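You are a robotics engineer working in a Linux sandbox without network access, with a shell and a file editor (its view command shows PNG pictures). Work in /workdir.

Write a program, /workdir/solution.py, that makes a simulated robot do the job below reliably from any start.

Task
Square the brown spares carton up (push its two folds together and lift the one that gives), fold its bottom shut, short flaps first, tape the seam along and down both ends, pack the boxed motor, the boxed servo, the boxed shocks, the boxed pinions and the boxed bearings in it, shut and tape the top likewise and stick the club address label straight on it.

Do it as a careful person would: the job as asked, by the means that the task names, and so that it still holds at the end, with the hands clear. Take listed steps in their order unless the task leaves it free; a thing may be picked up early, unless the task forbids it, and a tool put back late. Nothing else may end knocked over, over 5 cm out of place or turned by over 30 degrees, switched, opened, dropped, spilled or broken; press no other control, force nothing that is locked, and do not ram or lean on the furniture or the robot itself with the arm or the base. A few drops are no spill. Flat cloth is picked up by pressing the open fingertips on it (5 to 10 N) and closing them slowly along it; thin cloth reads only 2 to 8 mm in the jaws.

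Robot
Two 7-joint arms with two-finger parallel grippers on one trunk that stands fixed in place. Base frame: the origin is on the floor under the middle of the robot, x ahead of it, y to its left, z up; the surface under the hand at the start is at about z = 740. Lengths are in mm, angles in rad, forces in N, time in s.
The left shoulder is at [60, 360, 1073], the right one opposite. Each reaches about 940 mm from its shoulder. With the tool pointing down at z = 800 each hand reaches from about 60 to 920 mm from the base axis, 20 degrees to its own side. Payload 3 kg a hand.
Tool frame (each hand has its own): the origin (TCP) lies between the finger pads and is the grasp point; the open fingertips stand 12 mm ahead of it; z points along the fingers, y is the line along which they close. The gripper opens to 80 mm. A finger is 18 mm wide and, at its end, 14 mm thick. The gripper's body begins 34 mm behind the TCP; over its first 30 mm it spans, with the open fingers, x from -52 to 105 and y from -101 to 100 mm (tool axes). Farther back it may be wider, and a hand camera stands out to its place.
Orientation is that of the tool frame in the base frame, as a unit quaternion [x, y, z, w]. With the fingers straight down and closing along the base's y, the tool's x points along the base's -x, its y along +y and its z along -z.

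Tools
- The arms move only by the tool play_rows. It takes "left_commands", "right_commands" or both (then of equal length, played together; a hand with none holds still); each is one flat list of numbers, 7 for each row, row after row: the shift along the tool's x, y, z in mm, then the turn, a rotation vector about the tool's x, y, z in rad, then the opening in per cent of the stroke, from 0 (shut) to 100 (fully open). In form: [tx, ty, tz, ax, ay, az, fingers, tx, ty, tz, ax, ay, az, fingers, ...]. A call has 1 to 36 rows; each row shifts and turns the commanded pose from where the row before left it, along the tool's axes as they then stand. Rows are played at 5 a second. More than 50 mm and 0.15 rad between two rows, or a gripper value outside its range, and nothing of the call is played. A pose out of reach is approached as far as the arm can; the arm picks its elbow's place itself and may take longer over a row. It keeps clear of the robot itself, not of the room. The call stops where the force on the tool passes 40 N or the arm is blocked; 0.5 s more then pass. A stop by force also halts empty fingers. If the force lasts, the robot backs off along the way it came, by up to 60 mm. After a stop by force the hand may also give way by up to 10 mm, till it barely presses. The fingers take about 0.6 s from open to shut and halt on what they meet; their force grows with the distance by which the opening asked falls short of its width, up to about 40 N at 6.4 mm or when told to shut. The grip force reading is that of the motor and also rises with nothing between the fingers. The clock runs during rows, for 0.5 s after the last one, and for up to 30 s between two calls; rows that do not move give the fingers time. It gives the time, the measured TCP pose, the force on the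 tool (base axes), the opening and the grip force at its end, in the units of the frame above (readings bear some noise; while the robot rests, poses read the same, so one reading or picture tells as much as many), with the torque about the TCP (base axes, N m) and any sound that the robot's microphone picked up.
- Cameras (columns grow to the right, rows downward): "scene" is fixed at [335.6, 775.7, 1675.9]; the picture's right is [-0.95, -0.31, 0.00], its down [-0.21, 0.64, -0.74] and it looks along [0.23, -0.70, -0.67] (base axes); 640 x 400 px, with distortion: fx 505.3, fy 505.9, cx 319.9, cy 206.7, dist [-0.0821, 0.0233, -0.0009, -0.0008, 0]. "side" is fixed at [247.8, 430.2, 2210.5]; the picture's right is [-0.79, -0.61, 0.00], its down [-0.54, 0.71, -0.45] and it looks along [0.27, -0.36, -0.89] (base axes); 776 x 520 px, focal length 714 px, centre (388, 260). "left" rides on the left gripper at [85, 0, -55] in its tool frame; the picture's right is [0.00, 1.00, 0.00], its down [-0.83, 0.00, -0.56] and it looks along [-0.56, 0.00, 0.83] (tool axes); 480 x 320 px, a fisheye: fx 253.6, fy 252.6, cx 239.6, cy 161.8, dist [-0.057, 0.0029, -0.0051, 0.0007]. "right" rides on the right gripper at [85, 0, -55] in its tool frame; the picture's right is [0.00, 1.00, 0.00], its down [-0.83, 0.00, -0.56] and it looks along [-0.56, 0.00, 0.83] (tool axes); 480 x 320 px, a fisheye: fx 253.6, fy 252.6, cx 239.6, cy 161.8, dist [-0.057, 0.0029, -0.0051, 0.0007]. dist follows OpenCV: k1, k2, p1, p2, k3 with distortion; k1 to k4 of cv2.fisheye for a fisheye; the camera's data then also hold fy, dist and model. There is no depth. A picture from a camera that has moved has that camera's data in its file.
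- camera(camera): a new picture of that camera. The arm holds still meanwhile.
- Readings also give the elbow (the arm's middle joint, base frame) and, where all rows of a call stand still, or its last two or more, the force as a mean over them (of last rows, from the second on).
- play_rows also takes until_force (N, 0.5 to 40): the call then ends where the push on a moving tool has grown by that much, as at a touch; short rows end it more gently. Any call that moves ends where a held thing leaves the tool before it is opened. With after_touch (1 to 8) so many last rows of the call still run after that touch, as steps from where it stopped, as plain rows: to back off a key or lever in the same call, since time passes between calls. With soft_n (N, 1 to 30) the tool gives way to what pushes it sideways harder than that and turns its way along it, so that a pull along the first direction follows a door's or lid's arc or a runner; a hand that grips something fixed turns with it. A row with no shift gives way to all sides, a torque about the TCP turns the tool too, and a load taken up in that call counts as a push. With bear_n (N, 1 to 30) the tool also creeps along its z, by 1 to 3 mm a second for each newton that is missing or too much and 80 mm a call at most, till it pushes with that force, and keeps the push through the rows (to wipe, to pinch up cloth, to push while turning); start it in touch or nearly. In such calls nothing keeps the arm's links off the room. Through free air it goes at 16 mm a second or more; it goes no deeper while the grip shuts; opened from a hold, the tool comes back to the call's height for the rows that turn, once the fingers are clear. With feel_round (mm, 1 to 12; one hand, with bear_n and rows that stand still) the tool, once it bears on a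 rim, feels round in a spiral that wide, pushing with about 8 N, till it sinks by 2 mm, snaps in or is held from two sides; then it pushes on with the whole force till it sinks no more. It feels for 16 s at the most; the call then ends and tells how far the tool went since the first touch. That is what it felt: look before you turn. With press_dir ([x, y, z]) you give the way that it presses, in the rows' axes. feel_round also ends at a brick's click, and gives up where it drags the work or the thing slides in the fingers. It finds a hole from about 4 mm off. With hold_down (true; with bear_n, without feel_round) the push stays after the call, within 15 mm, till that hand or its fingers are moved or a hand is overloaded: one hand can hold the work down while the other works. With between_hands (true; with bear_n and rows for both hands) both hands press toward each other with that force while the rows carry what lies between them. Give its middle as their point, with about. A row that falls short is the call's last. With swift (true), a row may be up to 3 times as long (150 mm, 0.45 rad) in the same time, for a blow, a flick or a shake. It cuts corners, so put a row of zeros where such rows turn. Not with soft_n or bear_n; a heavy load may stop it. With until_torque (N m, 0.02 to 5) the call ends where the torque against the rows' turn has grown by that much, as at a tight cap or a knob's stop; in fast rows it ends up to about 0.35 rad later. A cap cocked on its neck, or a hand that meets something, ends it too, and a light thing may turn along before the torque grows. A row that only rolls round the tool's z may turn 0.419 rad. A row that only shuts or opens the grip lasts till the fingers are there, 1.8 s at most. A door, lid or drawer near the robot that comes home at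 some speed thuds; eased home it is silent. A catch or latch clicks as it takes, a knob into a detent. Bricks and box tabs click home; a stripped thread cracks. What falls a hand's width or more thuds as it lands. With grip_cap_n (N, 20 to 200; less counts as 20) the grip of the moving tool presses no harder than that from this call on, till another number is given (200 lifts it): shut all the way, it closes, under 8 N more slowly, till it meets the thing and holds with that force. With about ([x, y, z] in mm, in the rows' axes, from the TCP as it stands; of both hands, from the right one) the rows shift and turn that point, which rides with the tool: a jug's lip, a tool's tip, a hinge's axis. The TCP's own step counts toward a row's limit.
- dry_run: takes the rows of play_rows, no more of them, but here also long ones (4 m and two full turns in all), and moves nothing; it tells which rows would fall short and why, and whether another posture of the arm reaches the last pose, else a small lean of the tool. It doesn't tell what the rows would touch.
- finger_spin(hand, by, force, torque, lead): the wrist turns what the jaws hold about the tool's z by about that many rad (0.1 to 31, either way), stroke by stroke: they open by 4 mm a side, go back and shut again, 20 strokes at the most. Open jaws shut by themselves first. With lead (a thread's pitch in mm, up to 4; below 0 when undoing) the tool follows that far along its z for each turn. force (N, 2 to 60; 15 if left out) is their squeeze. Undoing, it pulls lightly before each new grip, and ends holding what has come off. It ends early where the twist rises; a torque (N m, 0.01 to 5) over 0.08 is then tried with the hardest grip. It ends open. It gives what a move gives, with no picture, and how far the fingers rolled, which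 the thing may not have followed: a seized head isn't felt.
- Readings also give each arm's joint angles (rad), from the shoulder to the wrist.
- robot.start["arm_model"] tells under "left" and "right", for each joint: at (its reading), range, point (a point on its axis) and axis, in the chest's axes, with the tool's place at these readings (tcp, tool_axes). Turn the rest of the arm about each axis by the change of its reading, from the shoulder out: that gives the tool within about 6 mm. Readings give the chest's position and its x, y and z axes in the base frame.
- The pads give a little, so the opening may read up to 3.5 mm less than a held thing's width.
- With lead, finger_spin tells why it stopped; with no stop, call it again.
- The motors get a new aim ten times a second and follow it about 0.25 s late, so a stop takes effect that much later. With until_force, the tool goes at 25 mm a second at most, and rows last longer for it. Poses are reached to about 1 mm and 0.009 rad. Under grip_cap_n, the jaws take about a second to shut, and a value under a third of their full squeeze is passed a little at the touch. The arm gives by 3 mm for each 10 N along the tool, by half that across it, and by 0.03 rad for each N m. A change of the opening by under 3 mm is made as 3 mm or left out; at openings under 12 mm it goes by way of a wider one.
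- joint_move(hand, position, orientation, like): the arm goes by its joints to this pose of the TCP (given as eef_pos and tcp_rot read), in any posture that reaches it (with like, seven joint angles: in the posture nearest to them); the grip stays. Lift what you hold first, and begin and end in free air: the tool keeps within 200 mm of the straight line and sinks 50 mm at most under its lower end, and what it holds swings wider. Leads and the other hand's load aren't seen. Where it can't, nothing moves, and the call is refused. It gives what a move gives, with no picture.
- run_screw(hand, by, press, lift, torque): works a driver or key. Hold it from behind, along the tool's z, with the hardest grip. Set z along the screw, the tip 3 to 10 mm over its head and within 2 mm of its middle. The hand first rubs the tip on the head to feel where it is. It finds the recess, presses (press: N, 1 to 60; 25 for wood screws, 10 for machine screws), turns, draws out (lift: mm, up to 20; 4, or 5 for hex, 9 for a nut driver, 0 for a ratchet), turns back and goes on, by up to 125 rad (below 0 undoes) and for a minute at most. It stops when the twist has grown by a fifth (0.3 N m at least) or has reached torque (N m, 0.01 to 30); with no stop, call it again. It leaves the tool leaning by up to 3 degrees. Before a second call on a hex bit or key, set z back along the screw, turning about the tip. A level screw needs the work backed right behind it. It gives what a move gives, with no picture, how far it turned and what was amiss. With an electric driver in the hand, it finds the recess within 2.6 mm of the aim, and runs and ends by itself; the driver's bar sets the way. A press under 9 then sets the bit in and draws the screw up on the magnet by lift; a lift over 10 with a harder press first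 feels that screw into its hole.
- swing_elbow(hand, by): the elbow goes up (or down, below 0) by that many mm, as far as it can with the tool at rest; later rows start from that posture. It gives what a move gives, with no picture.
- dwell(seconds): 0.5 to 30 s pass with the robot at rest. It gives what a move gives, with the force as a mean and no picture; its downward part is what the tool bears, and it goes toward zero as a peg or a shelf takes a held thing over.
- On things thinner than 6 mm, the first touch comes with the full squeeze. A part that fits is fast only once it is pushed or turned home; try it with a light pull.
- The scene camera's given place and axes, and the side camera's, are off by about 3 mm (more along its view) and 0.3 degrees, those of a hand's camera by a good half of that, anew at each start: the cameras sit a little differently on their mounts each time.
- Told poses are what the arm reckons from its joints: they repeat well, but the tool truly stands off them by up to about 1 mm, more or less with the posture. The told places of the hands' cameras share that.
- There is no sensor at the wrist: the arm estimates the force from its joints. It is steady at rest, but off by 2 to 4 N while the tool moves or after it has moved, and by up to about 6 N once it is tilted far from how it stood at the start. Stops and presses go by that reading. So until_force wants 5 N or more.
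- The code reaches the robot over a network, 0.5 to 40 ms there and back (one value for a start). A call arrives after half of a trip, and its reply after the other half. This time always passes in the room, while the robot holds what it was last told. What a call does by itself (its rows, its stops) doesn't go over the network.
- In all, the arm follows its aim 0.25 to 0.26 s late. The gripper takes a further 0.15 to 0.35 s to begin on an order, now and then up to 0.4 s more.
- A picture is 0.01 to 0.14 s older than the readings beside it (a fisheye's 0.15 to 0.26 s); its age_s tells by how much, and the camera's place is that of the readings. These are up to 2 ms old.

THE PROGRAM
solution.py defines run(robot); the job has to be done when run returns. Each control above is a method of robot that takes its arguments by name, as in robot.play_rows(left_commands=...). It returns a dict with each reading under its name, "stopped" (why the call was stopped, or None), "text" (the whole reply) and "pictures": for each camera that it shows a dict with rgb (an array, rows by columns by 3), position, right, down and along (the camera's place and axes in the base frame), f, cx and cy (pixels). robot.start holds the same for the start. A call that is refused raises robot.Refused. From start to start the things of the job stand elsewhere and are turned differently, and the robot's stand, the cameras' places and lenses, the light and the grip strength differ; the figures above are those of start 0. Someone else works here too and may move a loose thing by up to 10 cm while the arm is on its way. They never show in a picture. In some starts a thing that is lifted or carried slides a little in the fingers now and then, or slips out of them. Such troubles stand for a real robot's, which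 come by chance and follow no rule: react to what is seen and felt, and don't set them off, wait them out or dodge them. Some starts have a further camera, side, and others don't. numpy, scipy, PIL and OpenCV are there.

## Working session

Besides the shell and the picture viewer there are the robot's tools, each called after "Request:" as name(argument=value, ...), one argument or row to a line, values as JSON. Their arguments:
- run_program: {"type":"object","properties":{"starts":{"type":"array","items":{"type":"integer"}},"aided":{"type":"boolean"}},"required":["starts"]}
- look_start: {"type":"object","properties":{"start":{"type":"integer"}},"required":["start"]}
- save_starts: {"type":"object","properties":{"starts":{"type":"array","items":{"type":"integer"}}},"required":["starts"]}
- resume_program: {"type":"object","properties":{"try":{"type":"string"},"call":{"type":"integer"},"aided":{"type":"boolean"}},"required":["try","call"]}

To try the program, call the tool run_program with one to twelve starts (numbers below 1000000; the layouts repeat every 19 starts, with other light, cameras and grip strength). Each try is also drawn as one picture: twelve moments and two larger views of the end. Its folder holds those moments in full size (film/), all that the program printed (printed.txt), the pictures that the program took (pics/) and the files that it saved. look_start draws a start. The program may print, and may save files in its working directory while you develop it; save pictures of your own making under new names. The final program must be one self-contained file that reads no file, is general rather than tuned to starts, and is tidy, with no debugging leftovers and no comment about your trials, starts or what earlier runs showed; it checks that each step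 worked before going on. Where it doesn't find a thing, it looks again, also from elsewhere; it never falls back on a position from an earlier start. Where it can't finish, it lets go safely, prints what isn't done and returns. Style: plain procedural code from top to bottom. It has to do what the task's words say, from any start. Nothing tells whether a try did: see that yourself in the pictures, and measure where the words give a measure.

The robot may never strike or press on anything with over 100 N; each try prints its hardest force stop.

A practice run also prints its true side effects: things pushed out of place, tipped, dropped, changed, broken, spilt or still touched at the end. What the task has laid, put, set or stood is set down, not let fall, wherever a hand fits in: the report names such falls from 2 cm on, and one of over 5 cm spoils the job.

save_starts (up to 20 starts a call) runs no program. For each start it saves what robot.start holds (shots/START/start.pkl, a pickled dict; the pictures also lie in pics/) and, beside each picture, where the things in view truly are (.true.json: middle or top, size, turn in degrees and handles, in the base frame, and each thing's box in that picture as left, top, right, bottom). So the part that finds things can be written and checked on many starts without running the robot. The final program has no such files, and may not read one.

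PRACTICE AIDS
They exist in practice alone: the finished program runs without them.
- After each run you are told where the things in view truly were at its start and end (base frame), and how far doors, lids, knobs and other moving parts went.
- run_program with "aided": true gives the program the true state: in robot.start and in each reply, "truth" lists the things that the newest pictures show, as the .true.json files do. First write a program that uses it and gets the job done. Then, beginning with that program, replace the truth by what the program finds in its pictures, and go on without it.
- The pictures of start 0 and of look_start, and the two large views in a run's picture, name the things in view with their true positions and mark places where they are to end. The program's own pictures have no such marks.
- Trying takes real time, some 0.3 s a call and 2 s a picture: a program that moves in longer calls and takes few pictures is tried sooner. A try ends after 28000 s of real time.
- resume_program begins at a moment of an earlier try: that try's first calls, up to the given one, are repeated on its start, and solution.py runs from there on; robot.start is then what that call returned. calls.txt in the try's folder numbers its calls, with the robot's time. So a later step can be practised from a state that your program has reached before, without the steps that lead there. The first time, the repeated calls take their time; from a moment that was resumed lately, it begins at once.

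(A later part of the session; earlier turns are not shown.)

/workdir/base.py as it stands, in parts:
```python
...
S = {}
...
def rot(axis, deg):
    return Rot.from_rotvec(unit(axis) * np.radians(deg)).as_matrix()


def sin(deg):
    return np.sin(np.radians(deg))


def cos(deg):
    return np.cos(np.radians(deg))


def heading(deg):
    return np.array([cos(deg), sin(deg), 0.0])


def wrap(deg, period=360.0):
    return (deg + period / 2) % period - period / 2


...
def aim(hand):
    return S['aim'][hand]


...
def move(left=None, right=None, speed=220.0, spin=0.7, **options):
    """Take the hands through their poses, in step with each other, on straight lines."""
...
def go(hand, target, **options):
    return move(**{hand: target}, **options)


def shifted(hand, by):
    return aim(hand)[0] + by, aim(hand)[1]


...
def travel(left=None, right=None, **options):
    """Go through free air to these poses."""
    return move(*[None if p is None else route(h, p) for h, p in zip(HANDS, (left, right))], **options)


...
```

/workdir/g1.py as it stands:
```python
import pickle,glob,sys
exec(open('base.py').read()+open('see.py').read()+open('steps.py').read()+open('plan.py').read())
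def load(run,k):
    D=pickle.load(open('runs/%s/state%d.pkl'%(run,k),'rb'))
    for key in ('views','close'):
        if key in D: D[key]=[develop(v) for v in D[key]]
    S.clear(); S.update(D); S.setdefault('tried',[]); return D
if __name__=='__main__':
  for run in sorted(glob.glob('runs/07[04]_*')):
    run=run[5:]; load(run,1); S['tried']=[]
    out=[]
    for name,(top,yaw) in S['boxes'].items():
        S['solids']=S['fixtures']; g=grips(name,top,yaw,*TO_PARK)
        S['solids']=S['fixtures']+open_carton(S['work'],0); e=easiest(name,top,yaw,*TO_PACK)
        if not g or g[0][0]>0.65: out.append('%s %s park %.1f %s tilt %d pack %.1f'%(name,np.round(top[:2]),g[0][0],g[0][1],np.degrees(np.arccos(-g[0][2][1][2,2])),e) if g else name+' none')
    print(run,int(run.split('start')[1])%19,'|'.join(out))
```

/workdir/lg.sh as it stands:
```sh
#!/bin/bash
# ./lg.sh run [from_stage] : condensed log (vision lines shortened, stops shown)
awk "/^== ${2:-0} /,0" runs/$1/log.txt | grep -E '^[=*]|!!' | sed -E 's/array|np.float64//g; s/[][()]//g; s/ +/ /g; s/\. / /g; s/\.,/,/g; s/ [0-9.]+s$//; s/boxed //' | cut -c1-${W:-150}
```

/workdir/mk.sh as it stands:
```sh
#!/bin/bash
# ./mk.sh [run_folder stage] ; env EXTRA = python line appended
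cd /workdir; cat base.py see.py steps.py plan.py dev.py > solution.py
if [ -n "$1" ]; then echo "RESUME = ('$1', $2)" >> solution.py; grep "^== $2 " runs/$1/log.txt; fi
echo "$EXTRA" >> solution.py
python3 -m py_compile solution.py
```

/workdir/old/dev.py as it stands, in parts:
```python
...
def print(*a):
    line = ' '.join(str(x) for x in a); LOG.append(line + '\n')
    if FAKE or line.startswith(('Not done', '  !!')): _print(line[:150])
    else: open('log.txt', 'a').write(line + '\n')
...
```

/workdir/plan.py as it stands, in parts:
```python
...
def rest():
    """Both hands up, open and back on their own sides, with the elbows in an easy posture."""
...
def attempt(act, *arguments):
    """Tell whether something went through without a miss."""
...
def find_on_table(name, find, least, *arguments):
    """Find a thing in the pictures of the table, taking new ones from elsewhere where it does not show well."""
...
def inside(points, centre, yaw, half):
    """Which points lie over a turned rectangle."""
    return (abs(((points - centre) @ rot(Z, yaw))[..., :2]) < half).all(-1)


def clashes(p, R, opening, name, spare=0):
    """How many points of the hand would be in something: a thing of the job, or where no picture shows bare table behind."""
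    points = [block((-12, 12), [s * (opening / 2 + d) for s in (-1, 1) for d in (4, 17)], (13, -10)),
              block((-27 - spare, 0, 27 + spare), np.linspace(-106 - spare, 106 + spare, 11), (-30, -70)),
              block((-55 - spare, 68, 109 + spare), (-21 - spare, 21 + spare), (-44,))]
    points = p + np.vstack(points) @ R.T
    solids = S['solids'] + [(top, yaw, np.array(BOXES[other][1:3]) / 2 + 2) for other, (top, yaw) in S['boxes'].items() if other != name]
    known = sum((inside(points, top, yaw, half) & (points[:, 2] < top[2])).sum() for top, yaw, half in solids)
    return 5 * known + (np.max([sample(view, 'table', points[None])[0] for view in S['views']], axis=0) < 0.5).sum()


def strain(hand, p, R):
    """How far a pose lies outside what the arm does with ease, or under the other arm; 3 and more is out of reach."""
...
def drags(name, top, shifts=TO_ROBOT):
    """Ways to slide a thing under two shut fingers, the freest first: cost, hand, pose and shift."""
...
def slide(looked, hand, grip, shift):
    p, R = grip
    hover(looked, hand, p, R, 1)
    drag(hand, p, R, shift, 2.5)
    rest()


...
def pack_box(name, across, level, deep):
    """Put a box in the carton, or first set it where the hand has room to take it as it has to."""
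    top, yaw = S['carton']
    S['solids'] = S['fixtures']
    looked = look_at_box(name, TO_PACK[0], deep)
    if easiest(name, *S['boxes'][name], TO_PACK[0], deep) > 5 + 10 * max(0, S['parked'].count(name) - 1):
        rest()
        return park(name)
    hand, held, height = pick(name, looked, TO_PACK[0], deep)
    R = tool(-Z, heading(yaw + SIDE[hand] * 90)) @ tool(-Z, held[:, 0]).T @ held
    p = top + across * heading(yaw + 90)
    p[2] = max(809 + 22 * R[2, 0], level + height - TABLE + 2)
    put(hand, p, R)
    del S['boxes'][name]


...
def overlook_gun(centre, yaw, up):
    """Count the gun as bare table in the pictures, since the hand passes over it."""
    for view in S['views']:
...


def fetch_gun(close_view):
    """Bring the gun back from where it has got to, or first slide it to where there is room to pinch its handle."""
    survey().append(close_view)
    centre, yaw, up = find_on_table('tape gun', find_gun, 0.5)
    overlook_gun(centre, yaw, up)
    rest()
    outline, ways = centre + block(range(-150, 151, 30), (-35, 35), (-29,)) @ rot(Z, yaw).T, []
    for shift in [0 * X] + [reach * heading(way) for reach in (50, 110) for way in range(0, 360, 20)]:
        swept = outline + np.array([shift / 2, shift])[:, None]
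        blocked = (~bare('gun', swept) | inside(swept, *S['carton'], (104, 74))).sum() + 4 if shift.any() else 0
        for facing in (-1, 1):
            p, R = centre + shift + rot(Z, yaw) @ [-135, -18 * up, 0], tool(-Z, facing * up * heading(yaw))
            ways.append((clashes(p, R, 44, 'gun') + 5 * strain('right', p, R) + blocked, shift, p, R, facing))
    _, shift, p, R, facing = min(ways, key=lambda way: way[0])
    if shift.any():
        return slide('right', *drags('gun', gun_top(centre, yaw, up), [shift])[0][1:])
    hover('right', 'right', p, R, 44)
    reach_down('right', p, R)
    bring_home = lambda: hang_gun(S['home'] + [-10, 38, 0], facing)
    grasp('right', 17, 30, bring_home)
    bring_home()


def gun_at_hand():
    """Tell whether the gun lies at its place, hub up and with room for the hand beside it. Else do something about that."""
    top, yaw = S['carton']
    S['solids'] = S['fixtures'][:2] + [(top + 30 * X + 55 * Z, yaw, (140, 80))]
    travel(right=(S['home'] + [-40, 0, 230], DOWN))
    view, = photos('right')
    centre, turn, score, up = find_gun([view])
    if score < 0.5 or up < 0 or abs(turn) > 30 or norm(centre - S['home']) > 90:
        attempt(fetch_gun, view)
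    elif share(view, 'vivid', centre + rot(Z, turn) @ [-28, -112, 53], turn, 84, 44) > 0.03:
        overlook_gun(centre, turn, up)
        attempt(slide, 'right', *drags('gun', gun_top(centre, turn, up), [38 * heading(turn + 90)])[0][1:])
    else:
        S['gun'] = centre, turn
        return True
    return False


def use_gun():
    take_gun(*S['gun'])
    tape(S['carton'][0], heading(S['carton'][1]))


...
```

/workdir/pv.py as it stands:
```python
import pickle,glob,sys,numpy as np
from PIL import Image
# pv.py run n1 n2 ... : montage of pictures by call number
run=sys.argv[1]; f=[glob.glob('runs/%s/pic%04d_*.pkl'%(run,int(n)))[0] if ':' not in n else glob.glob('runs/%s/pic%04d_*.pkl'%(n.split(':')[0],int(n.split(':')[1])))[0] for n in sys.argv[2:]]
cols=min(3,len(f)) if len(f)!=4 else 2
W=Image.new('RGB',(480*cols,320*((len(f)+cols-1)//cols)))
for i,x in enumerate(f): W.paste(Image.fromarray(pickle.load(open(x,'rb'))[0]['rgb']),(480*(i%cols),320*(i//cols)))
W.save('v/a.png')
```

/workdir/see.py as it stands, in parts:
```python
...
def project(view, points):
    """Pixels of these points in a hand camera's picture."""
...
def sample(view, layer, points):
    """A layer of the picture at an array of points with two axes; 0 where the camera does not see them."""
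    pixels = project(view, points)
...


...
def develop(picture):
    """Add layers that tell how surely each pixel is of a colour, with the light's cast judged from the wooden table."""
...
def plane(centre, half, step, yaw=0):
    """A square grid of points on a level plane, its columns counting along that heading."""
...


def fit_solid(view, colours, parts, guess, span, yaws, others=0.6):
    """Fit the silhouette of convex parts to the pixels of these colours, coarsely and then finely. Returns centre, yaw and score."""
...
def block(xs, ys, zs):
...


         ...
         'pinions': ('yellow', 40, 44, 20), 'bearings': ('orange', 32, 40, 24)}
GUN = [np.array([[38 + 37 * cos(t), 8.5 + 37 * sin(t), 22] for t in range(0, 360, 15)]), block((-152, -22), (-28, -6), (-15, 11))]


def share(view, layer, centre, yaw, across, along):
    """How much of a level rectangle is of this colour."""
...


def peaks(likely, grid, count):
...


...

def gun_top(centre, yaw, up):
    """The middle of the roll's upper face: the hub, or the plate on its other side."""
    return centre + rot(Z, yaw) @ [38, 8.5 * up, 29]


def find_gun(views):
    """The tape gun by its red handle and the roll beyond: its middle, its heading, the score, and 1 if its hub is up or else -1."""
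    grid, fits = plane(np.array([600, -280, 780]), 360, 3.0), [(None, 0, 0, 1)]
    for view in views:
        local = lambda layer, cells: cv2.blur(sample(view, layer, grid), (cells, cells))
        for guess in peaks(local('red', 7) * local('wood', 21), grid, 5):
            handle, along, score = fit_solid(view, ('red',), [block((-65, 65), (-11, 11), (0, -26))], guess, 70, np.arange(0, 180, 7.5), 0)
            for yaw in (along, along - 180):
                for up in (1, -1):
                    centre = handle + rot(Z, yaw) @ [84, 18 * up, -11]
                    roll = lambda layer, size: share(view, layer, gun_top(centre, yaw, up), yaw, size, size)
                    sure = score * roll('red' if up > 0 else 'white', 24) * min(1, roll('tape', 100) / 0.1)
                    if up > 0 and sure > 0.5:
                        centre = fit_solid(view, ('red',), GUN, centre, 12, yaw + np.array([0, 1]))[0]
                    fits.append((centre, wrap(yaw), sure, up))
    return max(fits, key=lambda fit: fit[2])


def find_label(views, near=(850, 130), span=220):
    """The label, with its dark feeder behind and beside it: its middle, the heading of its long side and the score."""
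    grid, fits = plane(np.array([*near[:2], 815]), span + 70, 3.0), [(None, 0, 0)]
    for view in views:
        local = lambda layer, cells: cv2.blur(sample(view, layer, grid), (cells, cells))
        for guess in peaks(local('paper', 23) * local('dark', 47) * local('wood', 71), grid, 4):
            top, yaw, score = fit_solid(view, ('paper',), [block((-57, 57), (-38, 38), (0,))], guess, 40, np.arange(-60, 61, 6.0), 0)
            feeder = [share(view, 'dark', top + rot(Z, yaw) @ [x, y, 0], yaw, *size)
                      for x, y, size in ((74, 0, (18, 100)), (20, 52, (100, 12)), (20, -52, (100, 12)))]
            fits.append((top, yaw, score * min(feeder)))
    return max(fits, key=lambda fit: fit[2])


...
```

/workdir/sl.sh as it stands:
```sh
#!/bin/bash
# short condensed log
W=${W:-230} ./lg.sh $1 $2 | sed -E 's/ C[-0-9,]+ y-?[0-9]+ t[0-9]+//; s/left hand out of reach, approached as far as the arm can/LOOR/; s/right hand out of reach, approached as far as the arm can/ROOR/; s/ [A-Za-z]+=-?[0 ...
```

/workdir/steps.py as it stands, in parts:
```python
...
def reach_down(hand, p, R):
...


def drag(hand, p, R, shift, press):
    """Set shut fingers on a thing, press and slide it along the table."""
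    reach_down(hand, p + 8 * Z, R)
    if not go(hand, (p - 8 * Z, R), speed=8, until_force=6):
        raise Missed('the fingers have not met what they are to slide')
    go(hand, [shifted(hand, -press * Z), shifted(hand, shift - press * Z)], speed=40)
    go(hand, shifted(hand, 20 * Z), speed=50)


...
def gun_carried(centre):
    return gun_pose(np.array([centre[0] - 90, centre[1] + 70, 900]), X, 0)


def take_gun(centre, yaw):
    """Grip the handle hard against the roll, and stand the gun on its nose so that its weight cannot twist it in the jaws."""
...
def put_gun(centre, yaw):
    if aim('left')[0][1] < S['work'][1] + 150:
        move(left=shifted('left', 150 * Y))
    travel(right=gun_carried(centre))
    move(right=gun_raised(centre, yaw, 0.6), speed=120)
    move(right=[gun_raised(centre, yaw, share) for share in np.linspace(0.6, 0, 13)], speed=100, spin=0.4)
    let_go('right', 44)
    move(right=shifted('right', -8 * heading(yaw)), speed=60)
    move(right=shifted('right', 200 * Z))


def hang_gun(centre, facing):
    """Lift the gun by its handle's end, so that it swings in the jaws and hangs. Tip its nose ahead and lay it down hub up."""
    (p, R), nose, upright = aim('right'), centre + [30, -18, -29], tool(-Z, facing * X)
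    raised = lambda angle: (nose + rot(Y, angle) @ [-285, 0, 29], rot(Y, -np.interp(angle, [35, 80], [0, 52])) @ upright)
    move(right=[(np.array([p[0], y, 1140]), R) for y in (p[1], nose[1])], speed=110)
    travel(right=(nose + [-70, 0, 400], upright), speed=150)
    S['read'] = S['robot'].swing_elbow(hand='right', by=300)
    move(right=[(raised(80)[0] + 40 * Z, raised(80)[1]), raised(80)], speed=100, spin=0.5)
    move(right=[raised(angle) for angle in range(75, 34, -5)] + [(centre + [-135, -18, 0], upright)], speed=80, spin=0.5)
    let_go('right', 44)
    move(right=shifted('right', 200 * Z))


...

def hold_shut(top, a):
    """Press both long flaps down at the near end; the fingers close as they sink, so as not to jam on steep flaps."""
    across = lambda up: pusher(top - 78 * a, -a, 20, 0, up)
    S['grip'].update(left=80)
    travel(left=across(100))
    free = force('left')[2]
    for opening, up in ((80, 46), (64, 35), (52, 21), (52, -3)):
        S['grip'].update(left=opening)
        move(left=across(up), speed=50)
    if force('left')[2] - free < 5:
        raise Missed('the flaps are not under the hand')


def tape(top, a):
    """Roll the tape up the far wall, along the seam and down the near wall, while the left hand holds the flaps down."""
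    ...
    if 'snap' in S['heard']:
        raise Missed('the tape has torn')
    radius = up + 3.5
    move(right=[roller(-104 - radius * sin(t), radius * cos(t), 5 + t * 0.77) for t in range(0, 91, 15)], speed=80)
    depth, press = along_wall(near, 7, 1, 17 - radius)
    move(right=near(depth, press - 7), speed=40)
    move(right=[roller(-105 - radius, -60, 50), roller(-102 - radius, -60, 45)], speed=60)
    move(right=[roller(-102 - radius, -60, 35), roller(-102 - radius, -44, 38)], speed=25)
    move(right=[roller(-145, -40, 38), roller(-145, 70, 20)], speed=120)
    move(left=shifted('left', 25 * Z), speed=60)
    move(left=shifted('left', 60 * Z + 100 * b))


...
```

Request:
resume_program(
  try="076_start84",
  call=184,
  aided=false,
)

```text
start 84: the program ran to its end; ended at 476 s after 58 calls; force stops 0; side effects: none; picture: runs/083_start84/film.png
truly, at the start (base frame, mm): brown spares carton middle [549.0, -82.0, 742.0], turned -92.0 degrees; boxed motor middle [483.0, 188.0, 760.0], turned 128.0 degrees; brown spares carton inside top [504.0, -81.0, 813.0], turned -92.0 degrees; boxed servo middle [605.0, 142.0, 753.0], turned -39.0 degrees; boxed shocks middle [710.0, 103.0, 751.0], turned 34.0 degrees; boxed pinions middle [419.0, 65.0, 750.0], turned -47.0 degrees; boxed bearings middle [762.0, -72.0, 752.0], turned -163.0 degrees; club address label middle [848.0, 153.0, 815.0], turned -89.0 degrees; brown spares carton back top flap middle [630.0, -225.0, 751.0], turned to 0.0 degrees (shut 90.0, open 0.0); red finned motor clamp middle [732.0, 257.0, 757.0], turned -90.0 degrees; brown spares carton back wall middle [544.0, -222.0, 751.0], turned to 178.0 degrees (shut 90.0, open 0.0); brown spares carton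 right wall middle [543.0, -253.0, 744.0], turned to 2.0 degrees (shut 90.0, open 0.0); blue battery strap middle [598.0, 255.0, 747.0], turned 0.0 degrees; silver buggy motor middle [712.0, 321.0, 758.0], turned 0.0 degrees; long stick pack middle [578.0, 319.0, 752.0], turned 0.0 degrees; red tape gun middle [674.0, -398.0, 769.0], turned 10.0 degrees
truly, at the end (base frame, mm): brown spares carton middle [543.0, -152.0, 861.0], turned 1.0 degrees; boxed motor middle [439.0, 229.0, 760.0], turned 135.0 degrees; brown spares carton inside top [541.0, -80.0, 906.0], turned 1.0 degrees; boxed servo middle [455.0, 347.0, 753.0], turned -179.0 degrees; boxed shocks middle [448.0, 457.0, 751.0], turned 0.0 degrees; boxed pinions middle [374.0, 126.0, 750.0], turned -90.0 degrees; boxed bearings middle [359.0, -273.0, 752.0], turned 0.0 degrees; club address label middle [848.0, 153.0, 815.0], turned -89.0 degrees; brown spares carton front bottom flap middle [542.0, -124.0, 934.0], turned to 51.5 degrees (shut 90.0, open 0.0); brown spares carton back bottom flap middle [544.0, -36.0, 934.0], turned to 51.8 degrees (shut 90.0, open 0.0); brown spares carton back wall middle [544.0, -8.0, 861.0], turned to 91.6 degrees (shut 90.0, open 0.0); brown spares carton left bottom flap middle [477.0, -82.0, 909.0], turned to 88.0 degrees (shut 90.0, open 0.0); rear left buggy wheel middle [533.0, 415.0, 802.0], turned to -0.0 degrees (shut 0.0, open 360.0); long stick pack middle [578.0, 319.0, 752.0], turned 0.0 degrees; blue battery strap middle [598.0, 255.0, 747.0], turned 0.0 degrees; yellow capped oil middle [586.0, -532.0, 791.0], turned -90.0 degrees
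truly, parts that move: brown spares carton back top flap turns from 90 (shut) to 0 (open) degrees: 0 at the start, 0 to 1.2 on the way, 1.2 at the end; brown spares carton back wall turns from 90 (shut) to 0 (open) degrees: 178 at the start, 91 to 178 on the way, 91.6 at the end; brown spares carton right wall turns from 90 (shut) to 0 (open) degrees: 2 at the start, 2 to 88.9 on the way, 88.4 at the end; brown spares carton front bottom flap turns from 90 (shut) to 0 (open) degrees: 47.7 at the start, 47.7 to 90.3 on the way, 51.5 at the end; brown spares carton back bottom flap turns from 90 (shut) to 0 (open) degrees: 47.7 at the start, 47.7 to 90.3 on the way, 51.8 at the end; brown spares carton left bottom flap turns from 90 (shut) to 0 (open) degrees: 87.4 at the start, 87.4 to 90.2 on the way, 88 at the end; rear left buggy wheel turns from 0 (shut) to 360 (open) degrees: -0 at the start, -0 to -0 on the way, -0 at the end; brown spares carton front top flap turns from 90 (shut) to 0 (open) degrees: 0.2 at the start, 0.2 to 1.2 on the way, 0.6 at the end
Stopped: the tape gun is not to be seen. Not done: tape the bottom, turn the carton over, open the top flaps, pack the boxes, fold the top, tape the top, stick the label on.
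```

```bash
cd /workdir; ./sl.sh 083_start84 6 | grep -v 'drag:.*touch' | sed 's/ err.*//' | cut -c1-100 | head -60
```

```text
== 6 tape the bottom call 184 06:02:42
* red tape gun 675 -398 10 0.91 1,
* DROP tape:8 0.5 697 -190 1116.
* MISSED use_gun emulated drop
* carton 542 -82 912 1.0 24.86 912, 51, 88, 2
* tape share 0.0, 0.0
* red tape gun None 0 0 1,
* red tape gun 739 -182 178 0.2 1,
* red tape gun 905 -196 -11 0.17 -1,
* red tape gun 915 -204 -14 0.13 -1,
* FAILED Failed'the tape gun is not to be seen'
```

```bash
cd /workdir && ls runs/083_start84/*.pkl | tr '\n' ' ' | sed 's/runs.083_start84.//g'; python3 pv.py 083_start84 $(ls runs/083_start84/pic*right.pkl | sed -E 's/.*pic0*([0-9]+)_.*/\1/' | sed -n '2p;4p;5p' | tr '\n' ' ')
```

```text
fit0210.pkl pic0187_right.pkl pic0209_left.pkl pic0210_right.pkl pic0214_right.pkl pic0218_left.pkl pic0219_right.pkl pic0222_left.pkl pic0223_right.pkl pic0226_left.pkl pic0227_right.pkl pic0230_left.pkl pic0231_right.pkl pic0234_left.pkl pic0235_right.pkl pic0238_left.pkl pic0239_right.pkl state6.pkl 
```

View /workdir/v/a.png

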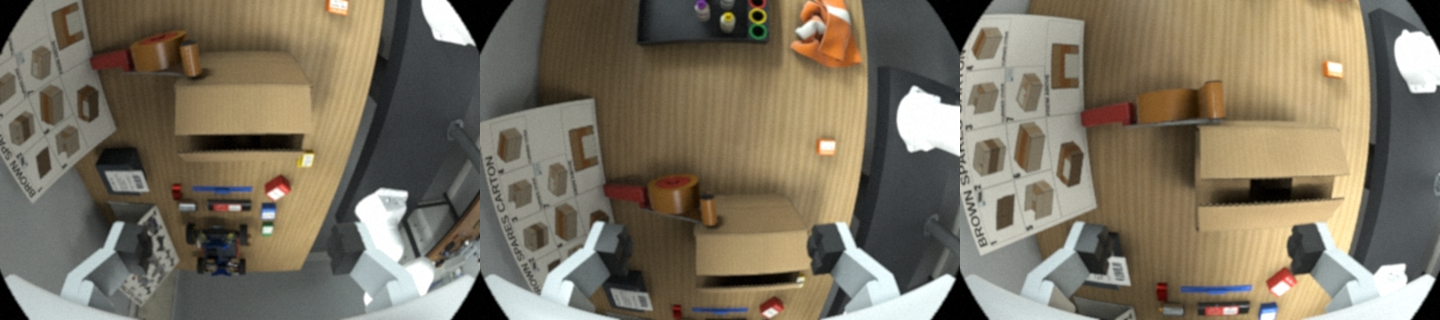

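```bash
cd /workdir && python3 - <<'EOF'
s=open('see.py').read()
a=s.index('def gun_top'); b=s.index('def find_label')
s=s[:a]+'''def gun_top(centre, yaw, up):
    """The top of the roll. Up is 1 where the gun lies with its hub up, -1 with its plate up, and 0 where it stands on edge."""
    return centre + rot(Z, yaw) @ [38, 8.5 * up, 29 if up else 79]


def find_gun(views):
    """The tape gun by its red handle and the roll beyond: its middle, its heading, the score and which side is up."""
    grid, fits = plane(np.array([600, -280, 780]), 360, 3.0), [(None, 0, 0, 1)]
    for view in views:
        local = lambda layer, cells: cv2.blur(sample(view, layer, grid), (cells, cells))
        for guess in peaks(local('red', 7) * local('wood', 21), grid, 5):
            handle, along, score = fit_solid(view, ('red',), [block((-65, 65), (-11, 11), (0, -26))], guess, 70, np.arange(0, 180, 7.5), 0)
            for yaw in (along, along - 180):
                for up, face, weight in ((1, 'red', 1), (-1, 'white', 1), (0, 'tape', 0.85)):
                    centre = handle + rot(Z, yaw) @ [84, 18 * up, -11]
                    roll = lambda layer, size: share(view, layer, gun_top(centre, yaw, up), yaw, size, size)
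                    sure = weight * score * roll(face, 24) * min(1, roll('tape', 100) / 0.1)
                    if up > 0 and sure > 0.5:
                        centre = fit_solid(view, ('red',), GUN, centre, 12, yaw + np.array([0, 1]))[0]
                    fits.append((centre, wrap(yaw), sure, up))
    return max(fits, key=lambda fit: fit[2])


'''+s[b:]
open('see.py','w').write(s)
EOF
cat > g8.py <<'EOF'
from g1 import *
def pk(run,n): return pickle.load(open(glob.glob('runs/%s/pic%04d_*.pkl'%(run,n))[0],'rb'))
ims=[]
for run,ns in (('083_start84',(209,210,219,223,227,231,235,239)),('074_start70',(219,223,226)),('076_start92',(254,257))):
    for n in ns:
        v=develop(pk(run,n)[0]); c,yaw,s,up=find_gun([v]); print(run,n,c is not None and np.round(gun_top(c,yaw,up)),round(yaw),round(s,2),up)
        if n in (210,219,223) and run[2]=='3':
            im=v['rgb'].copy(); im[...,2]=np.maximum(im[...,2],v['tape']*255); cv2.circle(im,tuple(int(x) for x in project(v,gun_top(c,yaw,up))),3,(0,255,0),-1); ims.append(im)
cv2.imwrite('v/a.png',np.hstack(ims)[...,::-1])
EOF
python3 g8.py
```

```text
083_start84 209 [ 591. -539.  798.] 59 0.0 -1
083_start84 210 [ 933. -213.  798.] -13 0.19 -1
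083_start84 219 [ 701. -162.  848.] 178 0.32 0
083_start84 223 [ 707. -187.  848.] -173 0.4 0
083_start84 227 [ 941. -212.  798.] -11 0.17 -1
083_start84 231 [ 705. -197.  848.] -167 0.27 0
083_start84 235 [ 633. -225.  848.] -158 0.27 0
083_start84 239 [ 703. -206.  848.] -163 0.12 0
074_start70 219 [835. -83. 798.] 104 0.82 -1
074_start70 223 [832. -83. 798.] 103 0.85 -1
074_start70 226 [832. -82. 798.] 103 0.79 -1
076_start92 254 [ 513. -259.  798.] -162 0.73 1
076_start92 257 [ 511. -259.  798.] -161 0.91 1
```

View /workdir/v/a.png

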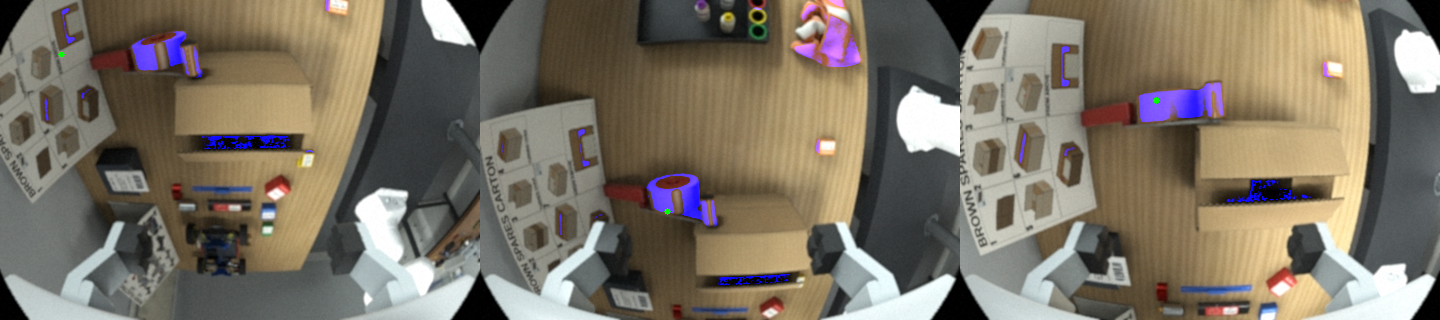

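```bash
cd /workdir && python3 - <<'EOF'
s=open('see.py').read()
s=s.replace('''                    sure = weight * score * roll(face, 24) * min(1, roll('tape', 100) / 0.1)
                    if up > 0 and sure > 0.5:
                        centre = fit_solid(view, ('red',), GUN, centre, 12, yaw + np.array([0, 1]))[0]
''','''                    sure = weight * score * roll(face, 24) * min(1, roll('tape', 100) / 0.1)
                    if up >= 0 and sure > 0.25:
                        centre = fit_solid(view, ('red', face), GUN if up else GUN_ON_EDGE, centre, 12 if up else 40, yaw + np.array([0, 1]))[0]
''')
s=s.replace('''block((-152, -22), (-28, -6), (-15, 11))]
''','''block((-152, -22), (-28, -6), (-15, 11))]
GUN_ON_EDGE = [np.array([[38 + 54 * cos(t), y, 25 + 54 * sin(t)] for t in range(0, 360, 15) for y in (-26, 26)])]
''')
open('see.py','w').write(s)
s=open('steps.py').read()
s=s.replace("reach_down(hand, p + 8 * Z, R)\n    if not go(hand, (p - 8 * Z, R)","reach_down(hand, p + 14 * Z, R)\n    if not go(hand, (p - 10 * Z, R)")
open('steps.py','w').write(s)
s=open('plan.py').read()
s=s.replace('''    centre, yaw, up = find_on_table('tape gun', find_gun, 0.5)
    overlook_gun(centre, yaw, up)
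    rest()
''','''    centre, yaw, up = find_on_table('tape gun', find_gun, 0.28)
    rest()
    if up == 0:
        away = heading(yaw + 90) * np.sign((centre - S['carton'][0]) @ heading(yaw + 90))
        return slide_gun(centre, yaw, up, 70 * away)
    overlook_gun(centre, yaw, up)
''')
s=s.replace("return slide('right', *drags('gun', gun_top(centre, yaw, up), [shift])[0][1:])","return slide_gun(centre, yaw, up, shift)")
s=s.replace("attempt(slide, 'right', *drags('gun', gun_top(centre, turn, up), [38 * heading(turn + 90)])[0][1:])","attempt(slide_gun, centre, turn, up, 38 * heading(turn + 90))")
s=s.replace('''def fetch_gun(close_view):
    """Bring the gun back from where it has got to, or first slide it to where there is room to pinch its handle."""''','''def slide_gun(centre, yaw, up, shift):
    slide('right', *drags('gun', gun_top(centre, yaw, up), [shift])[0][1:])


def fetch_gun(close_view):
    """Bring the gun back from where it has got to, or first tip it on its side or slide it to where its handle can be pinched."""''')
s=s.replace("if score < 0.5 or up < 0 or","if score < 0.5 or up < 1 or")
open('plan.py','w').write(s)
EOF
python3 g8.py; EXTRA="LATE=211; STOP=7; DROPS+=[('tape:8',1.0),('put_gun:3',0.3)]" ./mk.sh 076_start84 6; grep -n 'rest:6' runs/083_start84/log.txt | head -3
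```

```text
083_start84 209 [ 591. -539.  798.] 59 0.0 -1
083_start84 210 [ 933. -213.  798.] -13 0.19 -1
083_start84 219 [ 696. -178.  848.] 178 0.32 0
083_start84 223 [ 691. -178.  848.] -173 0.4 0
083_start84 227 [ 941. -212.  798.] -11 0.17 -1
083_start84 231 [ 690. -180.  848.] -167 0.27 0
083_start84 235 [ 681. -200.  848.] -158 0.27 0
083_start84 239 [ 703. -206.  848.] -163 0.12 0
074_start70 219 [835. -83. 798.] 104 0.82 -1
074_start70 223 [832. -83. 798.] 103 0.85 -1
074_start70 226 [832. -82. 798.] 103 0.79 -1
076_start92 254 [ 513. -259.  798.] -162 0.73 1
076_start92 257 [ 511. -259.  798.] -161 0.91 1
== 6 tape the bottom call 184  04:26:07
25: 206 rest:6 L-1,-1,0 w79.9 R0,1,-1 w79.9  
30: 211 rest:6 L0,0,2 w79.9 R-1,0,0 w79.9  
53: 242 rest:6 L0,1,1 w79.9 R-1,0,0 w79.9  
```

Request:
resume_program(
  try="083_start84",
  call=211,
  aided=false,
)

```text
start 84: the program ran to its end; ended at 916 s after 255 calls; force stops 2, the hardest at 41 N; side effects: carton gun is still touched; spares carton back bottom is still touched; spares carton front bottom is still touched; picture: runs/084_start84/film.png
truly, at the start (base frame, mm): brown spares carton middle [549.0, -82.0, 742.0], turned -92.0 degrees; boxed motor middle [483.0, 188.0, 760.0], turned 128.0 degrees; brown spares carton inside top [504.0, -81.0, 813.0], turned -92.0 degrees; boxed servo middle [605.0, 142.0, 753.0], turned -39.0 degrees; boxed shocks middle [710.0, 103.0, 751.0], turned 34.0 degrees; boxed pinions middle [419.0, 65.0, 750.0], turned -47.0 degrees; boxed bearings middle [762.0, -72.0, 752.0], turned -163.0 degrees; club address label middle [848.0, 153.0, 815.0], turned -89.0 degrees; brown spares carton back top flap middle [630.0, -225.0, 751.0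], turned to 0.0 degrees (shut 90.0, open 0.0); red finned motor clamp middle [732.0, 257.0, 757.0], turned -90.0 degrees; brown spares carton back wall middle [544.0, -222.0, 751.0], turned to 178.0 degrees (shut 90.0, open 0.0); brown spares carton right wall middle [543.0, -253.0, 744.0], turned to 2.0 degrees (shut 90.0, open 0.0); blue battery strap middle [598.0, 255.0, 747.0], turned 0.0 degrees; silver buggy motor middle [712.0, 321.0, 758.0], turned 0.0 degrees; long stick pack middle [578.0, 319.0, 752.0], turned 0.0 degrees; red tape gun middle [674.0, -398.0, 769.0], turned 10.0 degrees
truly, at the end (base frame, mm): brown spares carton middle [377.0, -284.0, 862.0], turned -58.0 degrees; boxed motor middle [439.0, 229.0, 760.0], turned 135.0 degrees; brown spares carton inside top [437.0, -246.0, 906.0], turned -58.0 degrees; boxed servo middle [455.0, 347.0, 753.0], turned -179.0 degrees; boxed shocks middle [448.0, 457.0, 751.0], turned 0.0 degrees; boxed pinions middle [374.0, 126.0, 750.0], turned -90.0 degrees; boxed bearings middle [321.0, -301.0, 752.0], turned -8.0 degrees; club address label middle [848.0, 154.0, 815.0], turned -89.0 degrees; brown spares carton right wall middle [493.0, -335.0, 861.0], turned to 87.3 degrees (shut 90.0, open 0.0); brown spares carton right bottom flap middle [476.0, -304.0, 908.0], turned to 89.7 degrees (shut 90.0, open 0.0); brown spares carton right top flap middle [493.0, -335.0, 779.0], turned to 0.0 degrees (shut 90.0, open 0.0); brown spares carton front bottom flap middle [407.0, -265.0, 913.0], turned to 89.1 degrees (shut 90.0, open 0.0); brown spares carton back bottom flap middle [471.0, -233.0, 913.0], turned to 89.1 degrees (shut 90.0, open 0.0); brown spares carton back wall middle [502.0, -214.0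, 861.0], turned to 92.7 degrees (shut 90.0, open 0.0); red tape gun middle [624.0, -361.0, 822.0], turned 0.0 degrees; brown spares carton front top flap middle [376.0, -285.0, 775.0], turned to -0.5 degrees (shut 90.0, open 0.0)
truly, parts that move: brown spares carton back top flap turns from 90 (shut) to 0 (open) degrees: 0 at the start, 0 to 1.2 on the way, 0.9 at the end; brown spares carton back wall turns from 90 (shut) to 0 (open) degrees: 178 at the start, 90.4 to 178 on the way, 92.7 at the end; brown spares carton right wall turns from 90 (shut) to 0 (open) degrees: 2 at the start, 2 to 89.6 on the way, 87.3 at the end; brown spares carton front bottom flap turns from 90 (shut) to 0 (open) degrees: 47.7 at the start, 47.7 to 90.3 on the way, 89.1 at the end; brown spares carton back bottom flap turns from 90 (shut) to 0 (open) degrees: 47.7 at the start, 47.7 to 90.3 on the way, 89.1 at the end; brown spares carton left bottom flap turns from 90 (shut) to 0 (open) degrees: 87.4 at the start, 87.1 to 90.2 on the way, 88.7 at the end; rear left buggy wheel turns from 0 (shut) to 360 (open) degrees: -0 at the start, -0 to -0 on the way, -0 at the end; brown spares carton front top flap turns from 90 (shut) to 0 (open) degrees: 0.2 at the start, -0.9 to 1.7 on the way, -0.5 at the end
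Stopped: out of reach. Not done: tape the bottom, turn the carton over, open the top flaps, pack the boxes, fold the top, tape the top, stick the label on.
```

```bash
cd /workdir; ./sl.sh 084_start84 6 | grep -v 'drag:.*touch' | sed 's/ err.*//' | cut -c1-100 | head -60
```

```text
== 6 tape the bottom call 211 06:07:08
* red tape gun 714 -188 -162 0.33 0,
* red tape gun 729 -173 -173 0.4 0,
* hover slide right 684 -177 864 tilt 36 cam -93 clash 30
* carton 544 -76 912 3.5 24.22 912, 51, 88, 4
* tape share 0.0, 0.0
* red tape gun 734 -334 -146 0.61 -1,
* red tape gun 740 -329 -145 0.78 -1,
* hover slide right 704 -344 810 tilt 0 cam 0 clash 0
* carton 542 -76 912 3.5 25.44 912, 51, 88, 2
* tape share 0.0, 0.0
* red tape gun 634 -332 -141 0.66 -1,
* red tape gun 637 -327 -141 0.79 -1,
* hover fetch_gun right 753 -256 769 tilt 0 cam -141 clash 0
 283 hang_gun:6 L2,2,1 w79.9 R-2,1,-3 w21.9 !! ROOR: row 1
* carton 543 -76 912 3.5 24.36 912, 51, 88, 2
* tape share 0.0, 0.0
* red tape gun 683 -365 1 0.92 1,
* DROP tape:8 1.0 750 -66 1146.
* MISSED use_gun emulated drop
* carton 536 -77 912 3.0 24.75 912, 51, 88, 2
* tape share 0.0, 0.0
* red tape gun None 0 0 1,
* red tape gun 864 48 -173 0.8 1,
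* hover slide right 828 46 815 tilt 26 cam 10 clash 4
* carton 442 -141 912 -10.0 22.91 912, 51, 88, 0
* tape share 0.0, 0.09
* carton 441 -141 912 -11.5 25.38 912, 51, 88, 0
* tape share 0.01, 0.04
* red tape gun 794 17 -159 0.12 1,
* red tape gun 774 -13 -162 0.88 1,
* hover slide right 740 -33 810 tilt 0 cam 30 clash 2
* carton 442 -141 912 -10.5 24.07 912, 51, 88, 2
* tape share 0.0, 0.0
* red tape gun 792 16 -159 0.15 1,
* red tape gun 772 -14 -161 0.86 1,
* hover slide left 738 -34 810 tilt 0 cam 30 clash 2
* carton 444 -142 912 -10.5 23.52 912, 51, 88, 2
* tape share 0.0, 0.0
* red tape gun 705 -38 -152 0.43 1,
* red tape gun 686 -42 -160 0.91 1,
* hover slide left 659 -61 816 tilt 36 cam 63 clash 5
* carton 443 -141 912 -10.5 23.16 912, 51, 88, 2
* tape share 0.0, 0.0
* red tape gun None 0 0 1,
* red tape gun 586 -10 -163 0.89 1,
* hover fetch_gun right 710 46 769 tilt 0 cam 17 clash 0
 449 hang_gun:4 L1,2,1 w79.9 R-1,1,-4 w21.9 !! ROOR: row 17 row 17: the arm is stretched; short by 2
* MISSED fetch_gun out of reach
 450 draw_back:6 L1,0,0 w79.9 R0,1,-4 w21.9 !! ROOR: row 1 row 1: the arm is stretched; short by 7.0
 451 hang_gun:4 L0,0,0 w79.9 R0,0,-4 w21.9 !! ROOR: row 1 row 1: the arm is stretched; short by 18.0
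* FAILED Short'out of reach'
 452 draw_back:6 L2,1,-1 w79.9 R0,-1,-4 w21.9 !! ROOR: row 1 row 1: the arm is stretched; short by 7
 453 hang_gun:4 L1,1,0 w79.9 R0,0,-2 w21.9 !! ROOR: row 1 row 1: the arm is stretched; short by 10.0
 454 draw_back:6 L1,1,-1 w79.9 R0,0,-3 w21.9 !! ROOR: row 1 row 1: the arm is stretched; short by 7.
 457 hang_gun:6 L0,2,0 w79.9 R0,1,-4 w21.9 !! ROOR: row 1
 459 hang_gun:8 L0,2,1 w79.9 R-1,-1,2 w21.9 !! stopped in row 21 right hand: FORCE 41 N 
 464 hang_gun:6 L0,1,-1 w79.9 R-2,0,-4 w21.9 !! ROOR: row 1
 466 hang_gun:8 L1,2,1 w79.9 R-4,1,2 w21.9 !! stopped in row 20 right hand: FORCE 40 N 
```

```bash
cd /workdir && python3 - <<'EOF'
s=open('plan.py').read()
s=s.replace('''    known = sum((inside(points, top, yaw, half) & (points[:, 2] < top[2])).sum() for top, yaw, half in solids)
''','''    with_wrist = np.vstack([points, p - 200 * R[:, 2] + block((-150, -75, 0), (-50, 0, 50), (-55,))])
    known = sum((inside(with_wrist, top, yaw, half) & (with_wrist[:, 2] < top[2])).sum() for top, yaw, half in solids)
''')
s=s.replace("[(top + 30 * X + 55 * Z, yaw, (140, 80))]","[(top + 55 * Z, yaw, (110, 80))]")
s=s.replace("5 * strain('right', p, R) + blocked, shift","5 * strain('right', p, R) + blocked + norm(p - S['home']) / 40, shift")
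s=s.replace('''    take_gun(*S['gun'])
    tape(S['carton'][0], heading(S['carton'][1]))
''','''    top, yaw = S['carton']
    hold_shut(top, heading(yaw))
    take_gun(*S['gun'])
    tape(top, heading(yaw))
''')
open('plan.py','w').write(s)
s=open('steps.py').read()
s=s.replace("centre[1] + 70, 900]), X, 0)","centre[1] + 70, 830]), X, 0)")
s=s.replace('''    if aim('left')[0][1] < S['work'][1] + 150:
        move(left=shifted('left', 150 * Y))
    travel(right=gun_carried(centre))
''','''    """Take the gun back round the side of the carton and lay it down."""
    move(right=shifted('right', min(0, S['carton'][0][1] - 140 - aim('right')[0][1]) * Y), speed=150)
    travel(right=gun_carried(centre))
''')
s=s.replace('''    hold_shut(top, a)
    travel(right=roller(130, 70, -15))
    move(right=[roller(128, 0, -35), far(47, -9)], speed=80)
''','''    p, R = roller(136, -30, -30)
    travel(right=(p - 140 * b, R))
    move(right=[(p, R), far(47, -9)], speed=110)
''')
s=s.replace('''    move(right=[roller(-145, -40, 38), roller(-145, 70, 20)], speed=120)
''','''    move(right=[roller(-145, -40, 38), roller(-150, -20, 20)], speed=120)
''')
s=s.replace('''    move(right=[(np.array([p[0], y, 1140]), R) for y in (p[1], nose[1])], speed=110)
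''','''    out = (p - [60, -360, 0]) * [1, 1, 0]
    high = p * [1, 1, 0] + 1140 * Z - out * max(0, 1 - 735 / norm(out))
    move(right=[(high, R), (high + (nose - high) * Y, R)], speed=110)
''')
open('steps.py','w').write(s)
EOF
grep -n 'def tape' -A12 steps.py | tail -7; EXTRA="STOP=7; DROPS+=[('tape:8',0.6),('tape:9',0.7),('put_gun:2',0.3)]" ./mk.sh 076_start84 6
```

```text
304-    beside = lambda reach, up: pusher(top + 58 * b, b, 40, reach, up)
305-    p, R = roller(136, -30, -30)
306-    travel(right=(p - 140 * b, R))
307-    move(right=[(p, R), far(47, -9)], speed=110)
308-    _, press = along_wall(far, 46, -1, -1.5)
309-    move(right=far(6, press + 2.5), speed=20)
310-    S['heard'] = []
== 6 tape the bottom call 184  04:26:07
```

Request:
resume_program(
  try="076_start84",
  call=184,
  aided=false,
)

```text
start 84: the program ran to its end; ended at 1058 s after 375 calls; force stops 0; side effects: none; picture: runs/085_start84/film.png
truly, at the start (base frame, mm): brown spares carton middle [549.0, -82.0, 742.0], turned -92.0 degrees; boxed motor middle [483.0, 188.0, 760.0], turned 128.0 degrees; brown spares carton inside top [504.0, -81.0, 813.0], turned -92.0 degrees; boxed servo middle [605.0, 142.0, 753.0], turned -39.0 degrees; boxed shocks middle [710.0, 103.0, 751.0], turned 34.0 degrees; boxed pinions middle [419.0, 65.0, 750.0], turned -47.0 degrees; boxed bearings middle [762.0, -72.0, 752.0], turned -163.0 degrees; club address label middle [848.0, 153.0, 815.0], turned -89.0 degrees; brown spares carton back top flap middle [630.0, -225.0, 751.0], turned to 0.0 degrees (shut 90.0, open 0.0); red finned motor clamp middle [732.0, 257.0, 757.0], turned -90.0 degrees; brown spares carton back wall middle [544.0, -222.0, 751.0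], turned to 178.0 degrees (shut 90.0, open 0.0); brown spares carton right wall middle [543.0, -253.0, 744.0], turned to 2.0 degrees (shut 90.0, open 0.0); blue battery strap middle [598.0, 255.0, 747.0], turned 0.0 degrees; silver buggy motor middle [712.0, 321.0, 758.0], turned 0.0 degrees; long stick pack middle [578.0, 319.0, 752.0], turned 0.0 degrees; red tape gun middle [674.0, -398.0, 769.0], turned 10.0 degrees
truly, at the end (base frame, mm): brown spares carton middle [531.0, -153.0, 861.0], turned -1.0 degrees; boxed motor middle [439.0, 229.0, 760.0], turned 135.0 degrees; brown spares carton inside top [533.0, -82.0, 906.0], turned -1.0 degrees; boxed servo middle [455.0, 347.0, 753.0], turned -179.0 degrees; boxed shocks middle [448.0, 457.0, 751.0], turned 0.0 degrees; boxed pinions middle [374.0, 126.0, 750.0], turned -90.0 degrees; boxed bearings middle [359.0, -273.0, 752.0], turned 0.0 degrees; club address label middle [848.0, 153.0, 815.0], turned -89.0 degrees; brown spares carton front bottom flap middle [532.0, -125.0, 934.0], turned to 52.1 degrees (shut 90.0, open 0.0); brown spares carton back bottom flap middle [537.0, -38.0, 934.0], turned to 52.5 degrees (shut 90.0, open 0.0); brown spares carton back wall middle [537.0, -10.0, 861.0], turned to 91.5 degrees (shut 90.0, open 0.0); brown spares carton left bottom flap middle [468.0, -81.0, 909.0], turned to 88.0 degrees (shut 90.0, open 0.0); brown spares carton right bottom flap middle [600.0, -82.0, 909.0], turned to 88.0 degrees (shut 90.0, open 0.0); long stick pack middle [578.0, 319.0, 752.0], turned 0.0 degrees; blue battery strap middle [598.0, 255.0, 747.0], turned 0.0 degrees; yellow capped oil middle [586.0, -532.0, 791.0], turned -90.0 degrees
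truly, parts that move: brown spares carton back top flap turns from 90 (shut) to 0 (open) degrees: 0 at the start, 0 to 1.4 on the way, 1 at the end; brown spares carton back wall turns from 90 (shut) to 0 (open) degrees: 178 at the start, 91 to 178 on the way, 91.5 at the end; brown spares carton right wall turns from 90 (shut) to 0 (open) degrees: 2 at the start, 2 to 89 on the way, 88.5 at the end; brown spares carton front bottom flap turns from 90 (shut) to 0 (open) degrees: 47.7 at the start, 47.7 to 90.3 on the way, 52.1 at the end; brown spares carton back bottom flap turns from 90 (shut) to 0 (open) degrees: 47.7 at the start, 47.7 to 90.3 on the way, 52.5 at the end; brown spares carton left bottom flap turns from 90 (shut) to 0 (open) degrees: 87.4 at the start, 87.4 to 90.1 on the way, 88 at the end; rear left buggy wheel turns from 0 (shut) to 360 (open) degrees: -0 at the start, -0 to -0 on the way, -0 at the end; brown spares carton left wall turns from 90 (shut) to 0 (open) degrees: 88.9 at the start, 88.5 to 89 on the way, 88.5 at the end
Stopped: the tape does not hold. Not done: tape the bottom, turn the carton over, open the top flaps, pack the boxes, fold the top, tape the top, stick the label on.
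```

```bash
cd /workdir; ./sl.sh 085_start84 6 | grep -v 'drag:.*touch\|share 0' | sed 's/ err.*//' | cut -c1-100 | head -60
```

```text
== 6 tape the bottom call 184 06:17:35
* red tape gun 675 -398 10 0.91 1,
* DROP tape:8 0.6 728 -267 1015.
* MISSED use_gun emulated drop
* carton 542 -82 912 0.0 24.46 912, 51, 88, 2
* red tape gun 660 -188 -166 0.83 1,
* red tape gun 659 -190 -166 0.88 1,
* hover slide right 635 -207 814 tilt 26 cam -102 clash 0
* carton 541 -82 912 1.0 25.59 912, 51, 88, 2
* red tape gun 605 -287 -166 0.9 1,
* red tape gun 605 -285 -166 0.9 1,
* hover fetch_gun right 732 -235 769 tilt 0 cam -166 clash 0
 257 hang_gun:8 L0,2,1 w79.9 R-3,1,-3 w21.9 !! ROOR: row 1
* carton 542 -81 912 0.0 21.83 912, 51, 88, 2
* red tape gun 674 -363 0 0.88 1,
* DROP tape:9 0.7 795 -98 1020.
* MISSED use_gun emulated drop
* carton 534 -84 912 -1.0 24.85 912, 51, 88, 2
* red tape gun 779 -127 -158 0.28 0,
* red tape gun 774 -106 -163 0.41 0,
* hover slide right 735 -110 865 tilt 26 cam -165 clash 10
* MISSED fetch_gun the fingers have not met what they are to slide
* carton 534 -84 912 -1.0 25.51 912, 51, 88, 2
* red tape gun 782 -125 -155 0.38 0,
* red tape gun 771 -100 -163 0.41 0,
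* hover slide right 734 -111 860 tilt 0 cam 0 clash 8
* MISSED fetch_gun the fingers have not met what they are to slide
* carton 534 -83 912 -1.0 26.01 912, 51, 88, 2
* red tape gun 781 -123 -155 0.37 0,
* red tape gun 771 -104 -164 0.41 0,
* hover slide right 735 -108 867 tilt 36 cam -144 clash 7
* MISSED fetch_gun the fingers have not met what they are to slide
* carton 534 -84 912 -1.0 24.15 912, 51, 88, 2
* red tape gun 794 -118 -156 0.4 0,
* red tape gun 758 -97 -162 0.4 0,
* hover slide right 722 -100 865 tilt 26 cam -152 clash 8
* MISSED fetch_gun the fingers have not met what they are to slide
* carton 534 -84 912 -1.0 25.63 912, 51, 88, 2
* red tape gun 781 -124 -155 0.38 0,
* red tape gun 771 -105 -165 0.38 0,
* hover slide right 735 -108 867 tilt 36 cam -144 clash 7
* MISSED fetch_gun the fingers have not met what they are to slide
* carton 534 -83 912 -1.0 25.7 912, 51, 88, 2
* red tape gun 782 -126 -155 0.38 0,
* red tape gun 773 -104 -164 0.4 0,
* hover slide right 733 -104 863 tilt 14 cam 15 clash 7
* MISSED fetch_gun the fingers have not met what they are to slide
* carton 534 -84 912 -1.0 25.39 912, 51, 88, 2
* red tape gun 780 -125 -155 0.37 0,
* red tape gun 773 -102 -163 0.41 0,
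* hover slide right 733 -103 863 tilt 14 cam 15 clash 8
* MISSED fetch_gun the fingers have not met what they are to slide
* carton 534 -84 912 -1.0 25.85 912, 51, 88, 2
* red tape gun 797 -112 -154 0.44 0,
* red tape gun 797 -112 -154 0.44 0,
* hover slide right 757 -122 865 tilt 26 cam -163 clash 21
 492 hover:7 L0,1,1 w79.9 R-2,-3,1 w0.0 !! ROOR: row 9 row 9: the arm is stretched; short by 5.0 mm 
* MISSED fetch_gun the fingers have not met what they are to slide
* carton 534 -83 912 -1.0 24.68 912, 51, 88, 2
* red tape gun 794 -116 -155 0.43 0,
```

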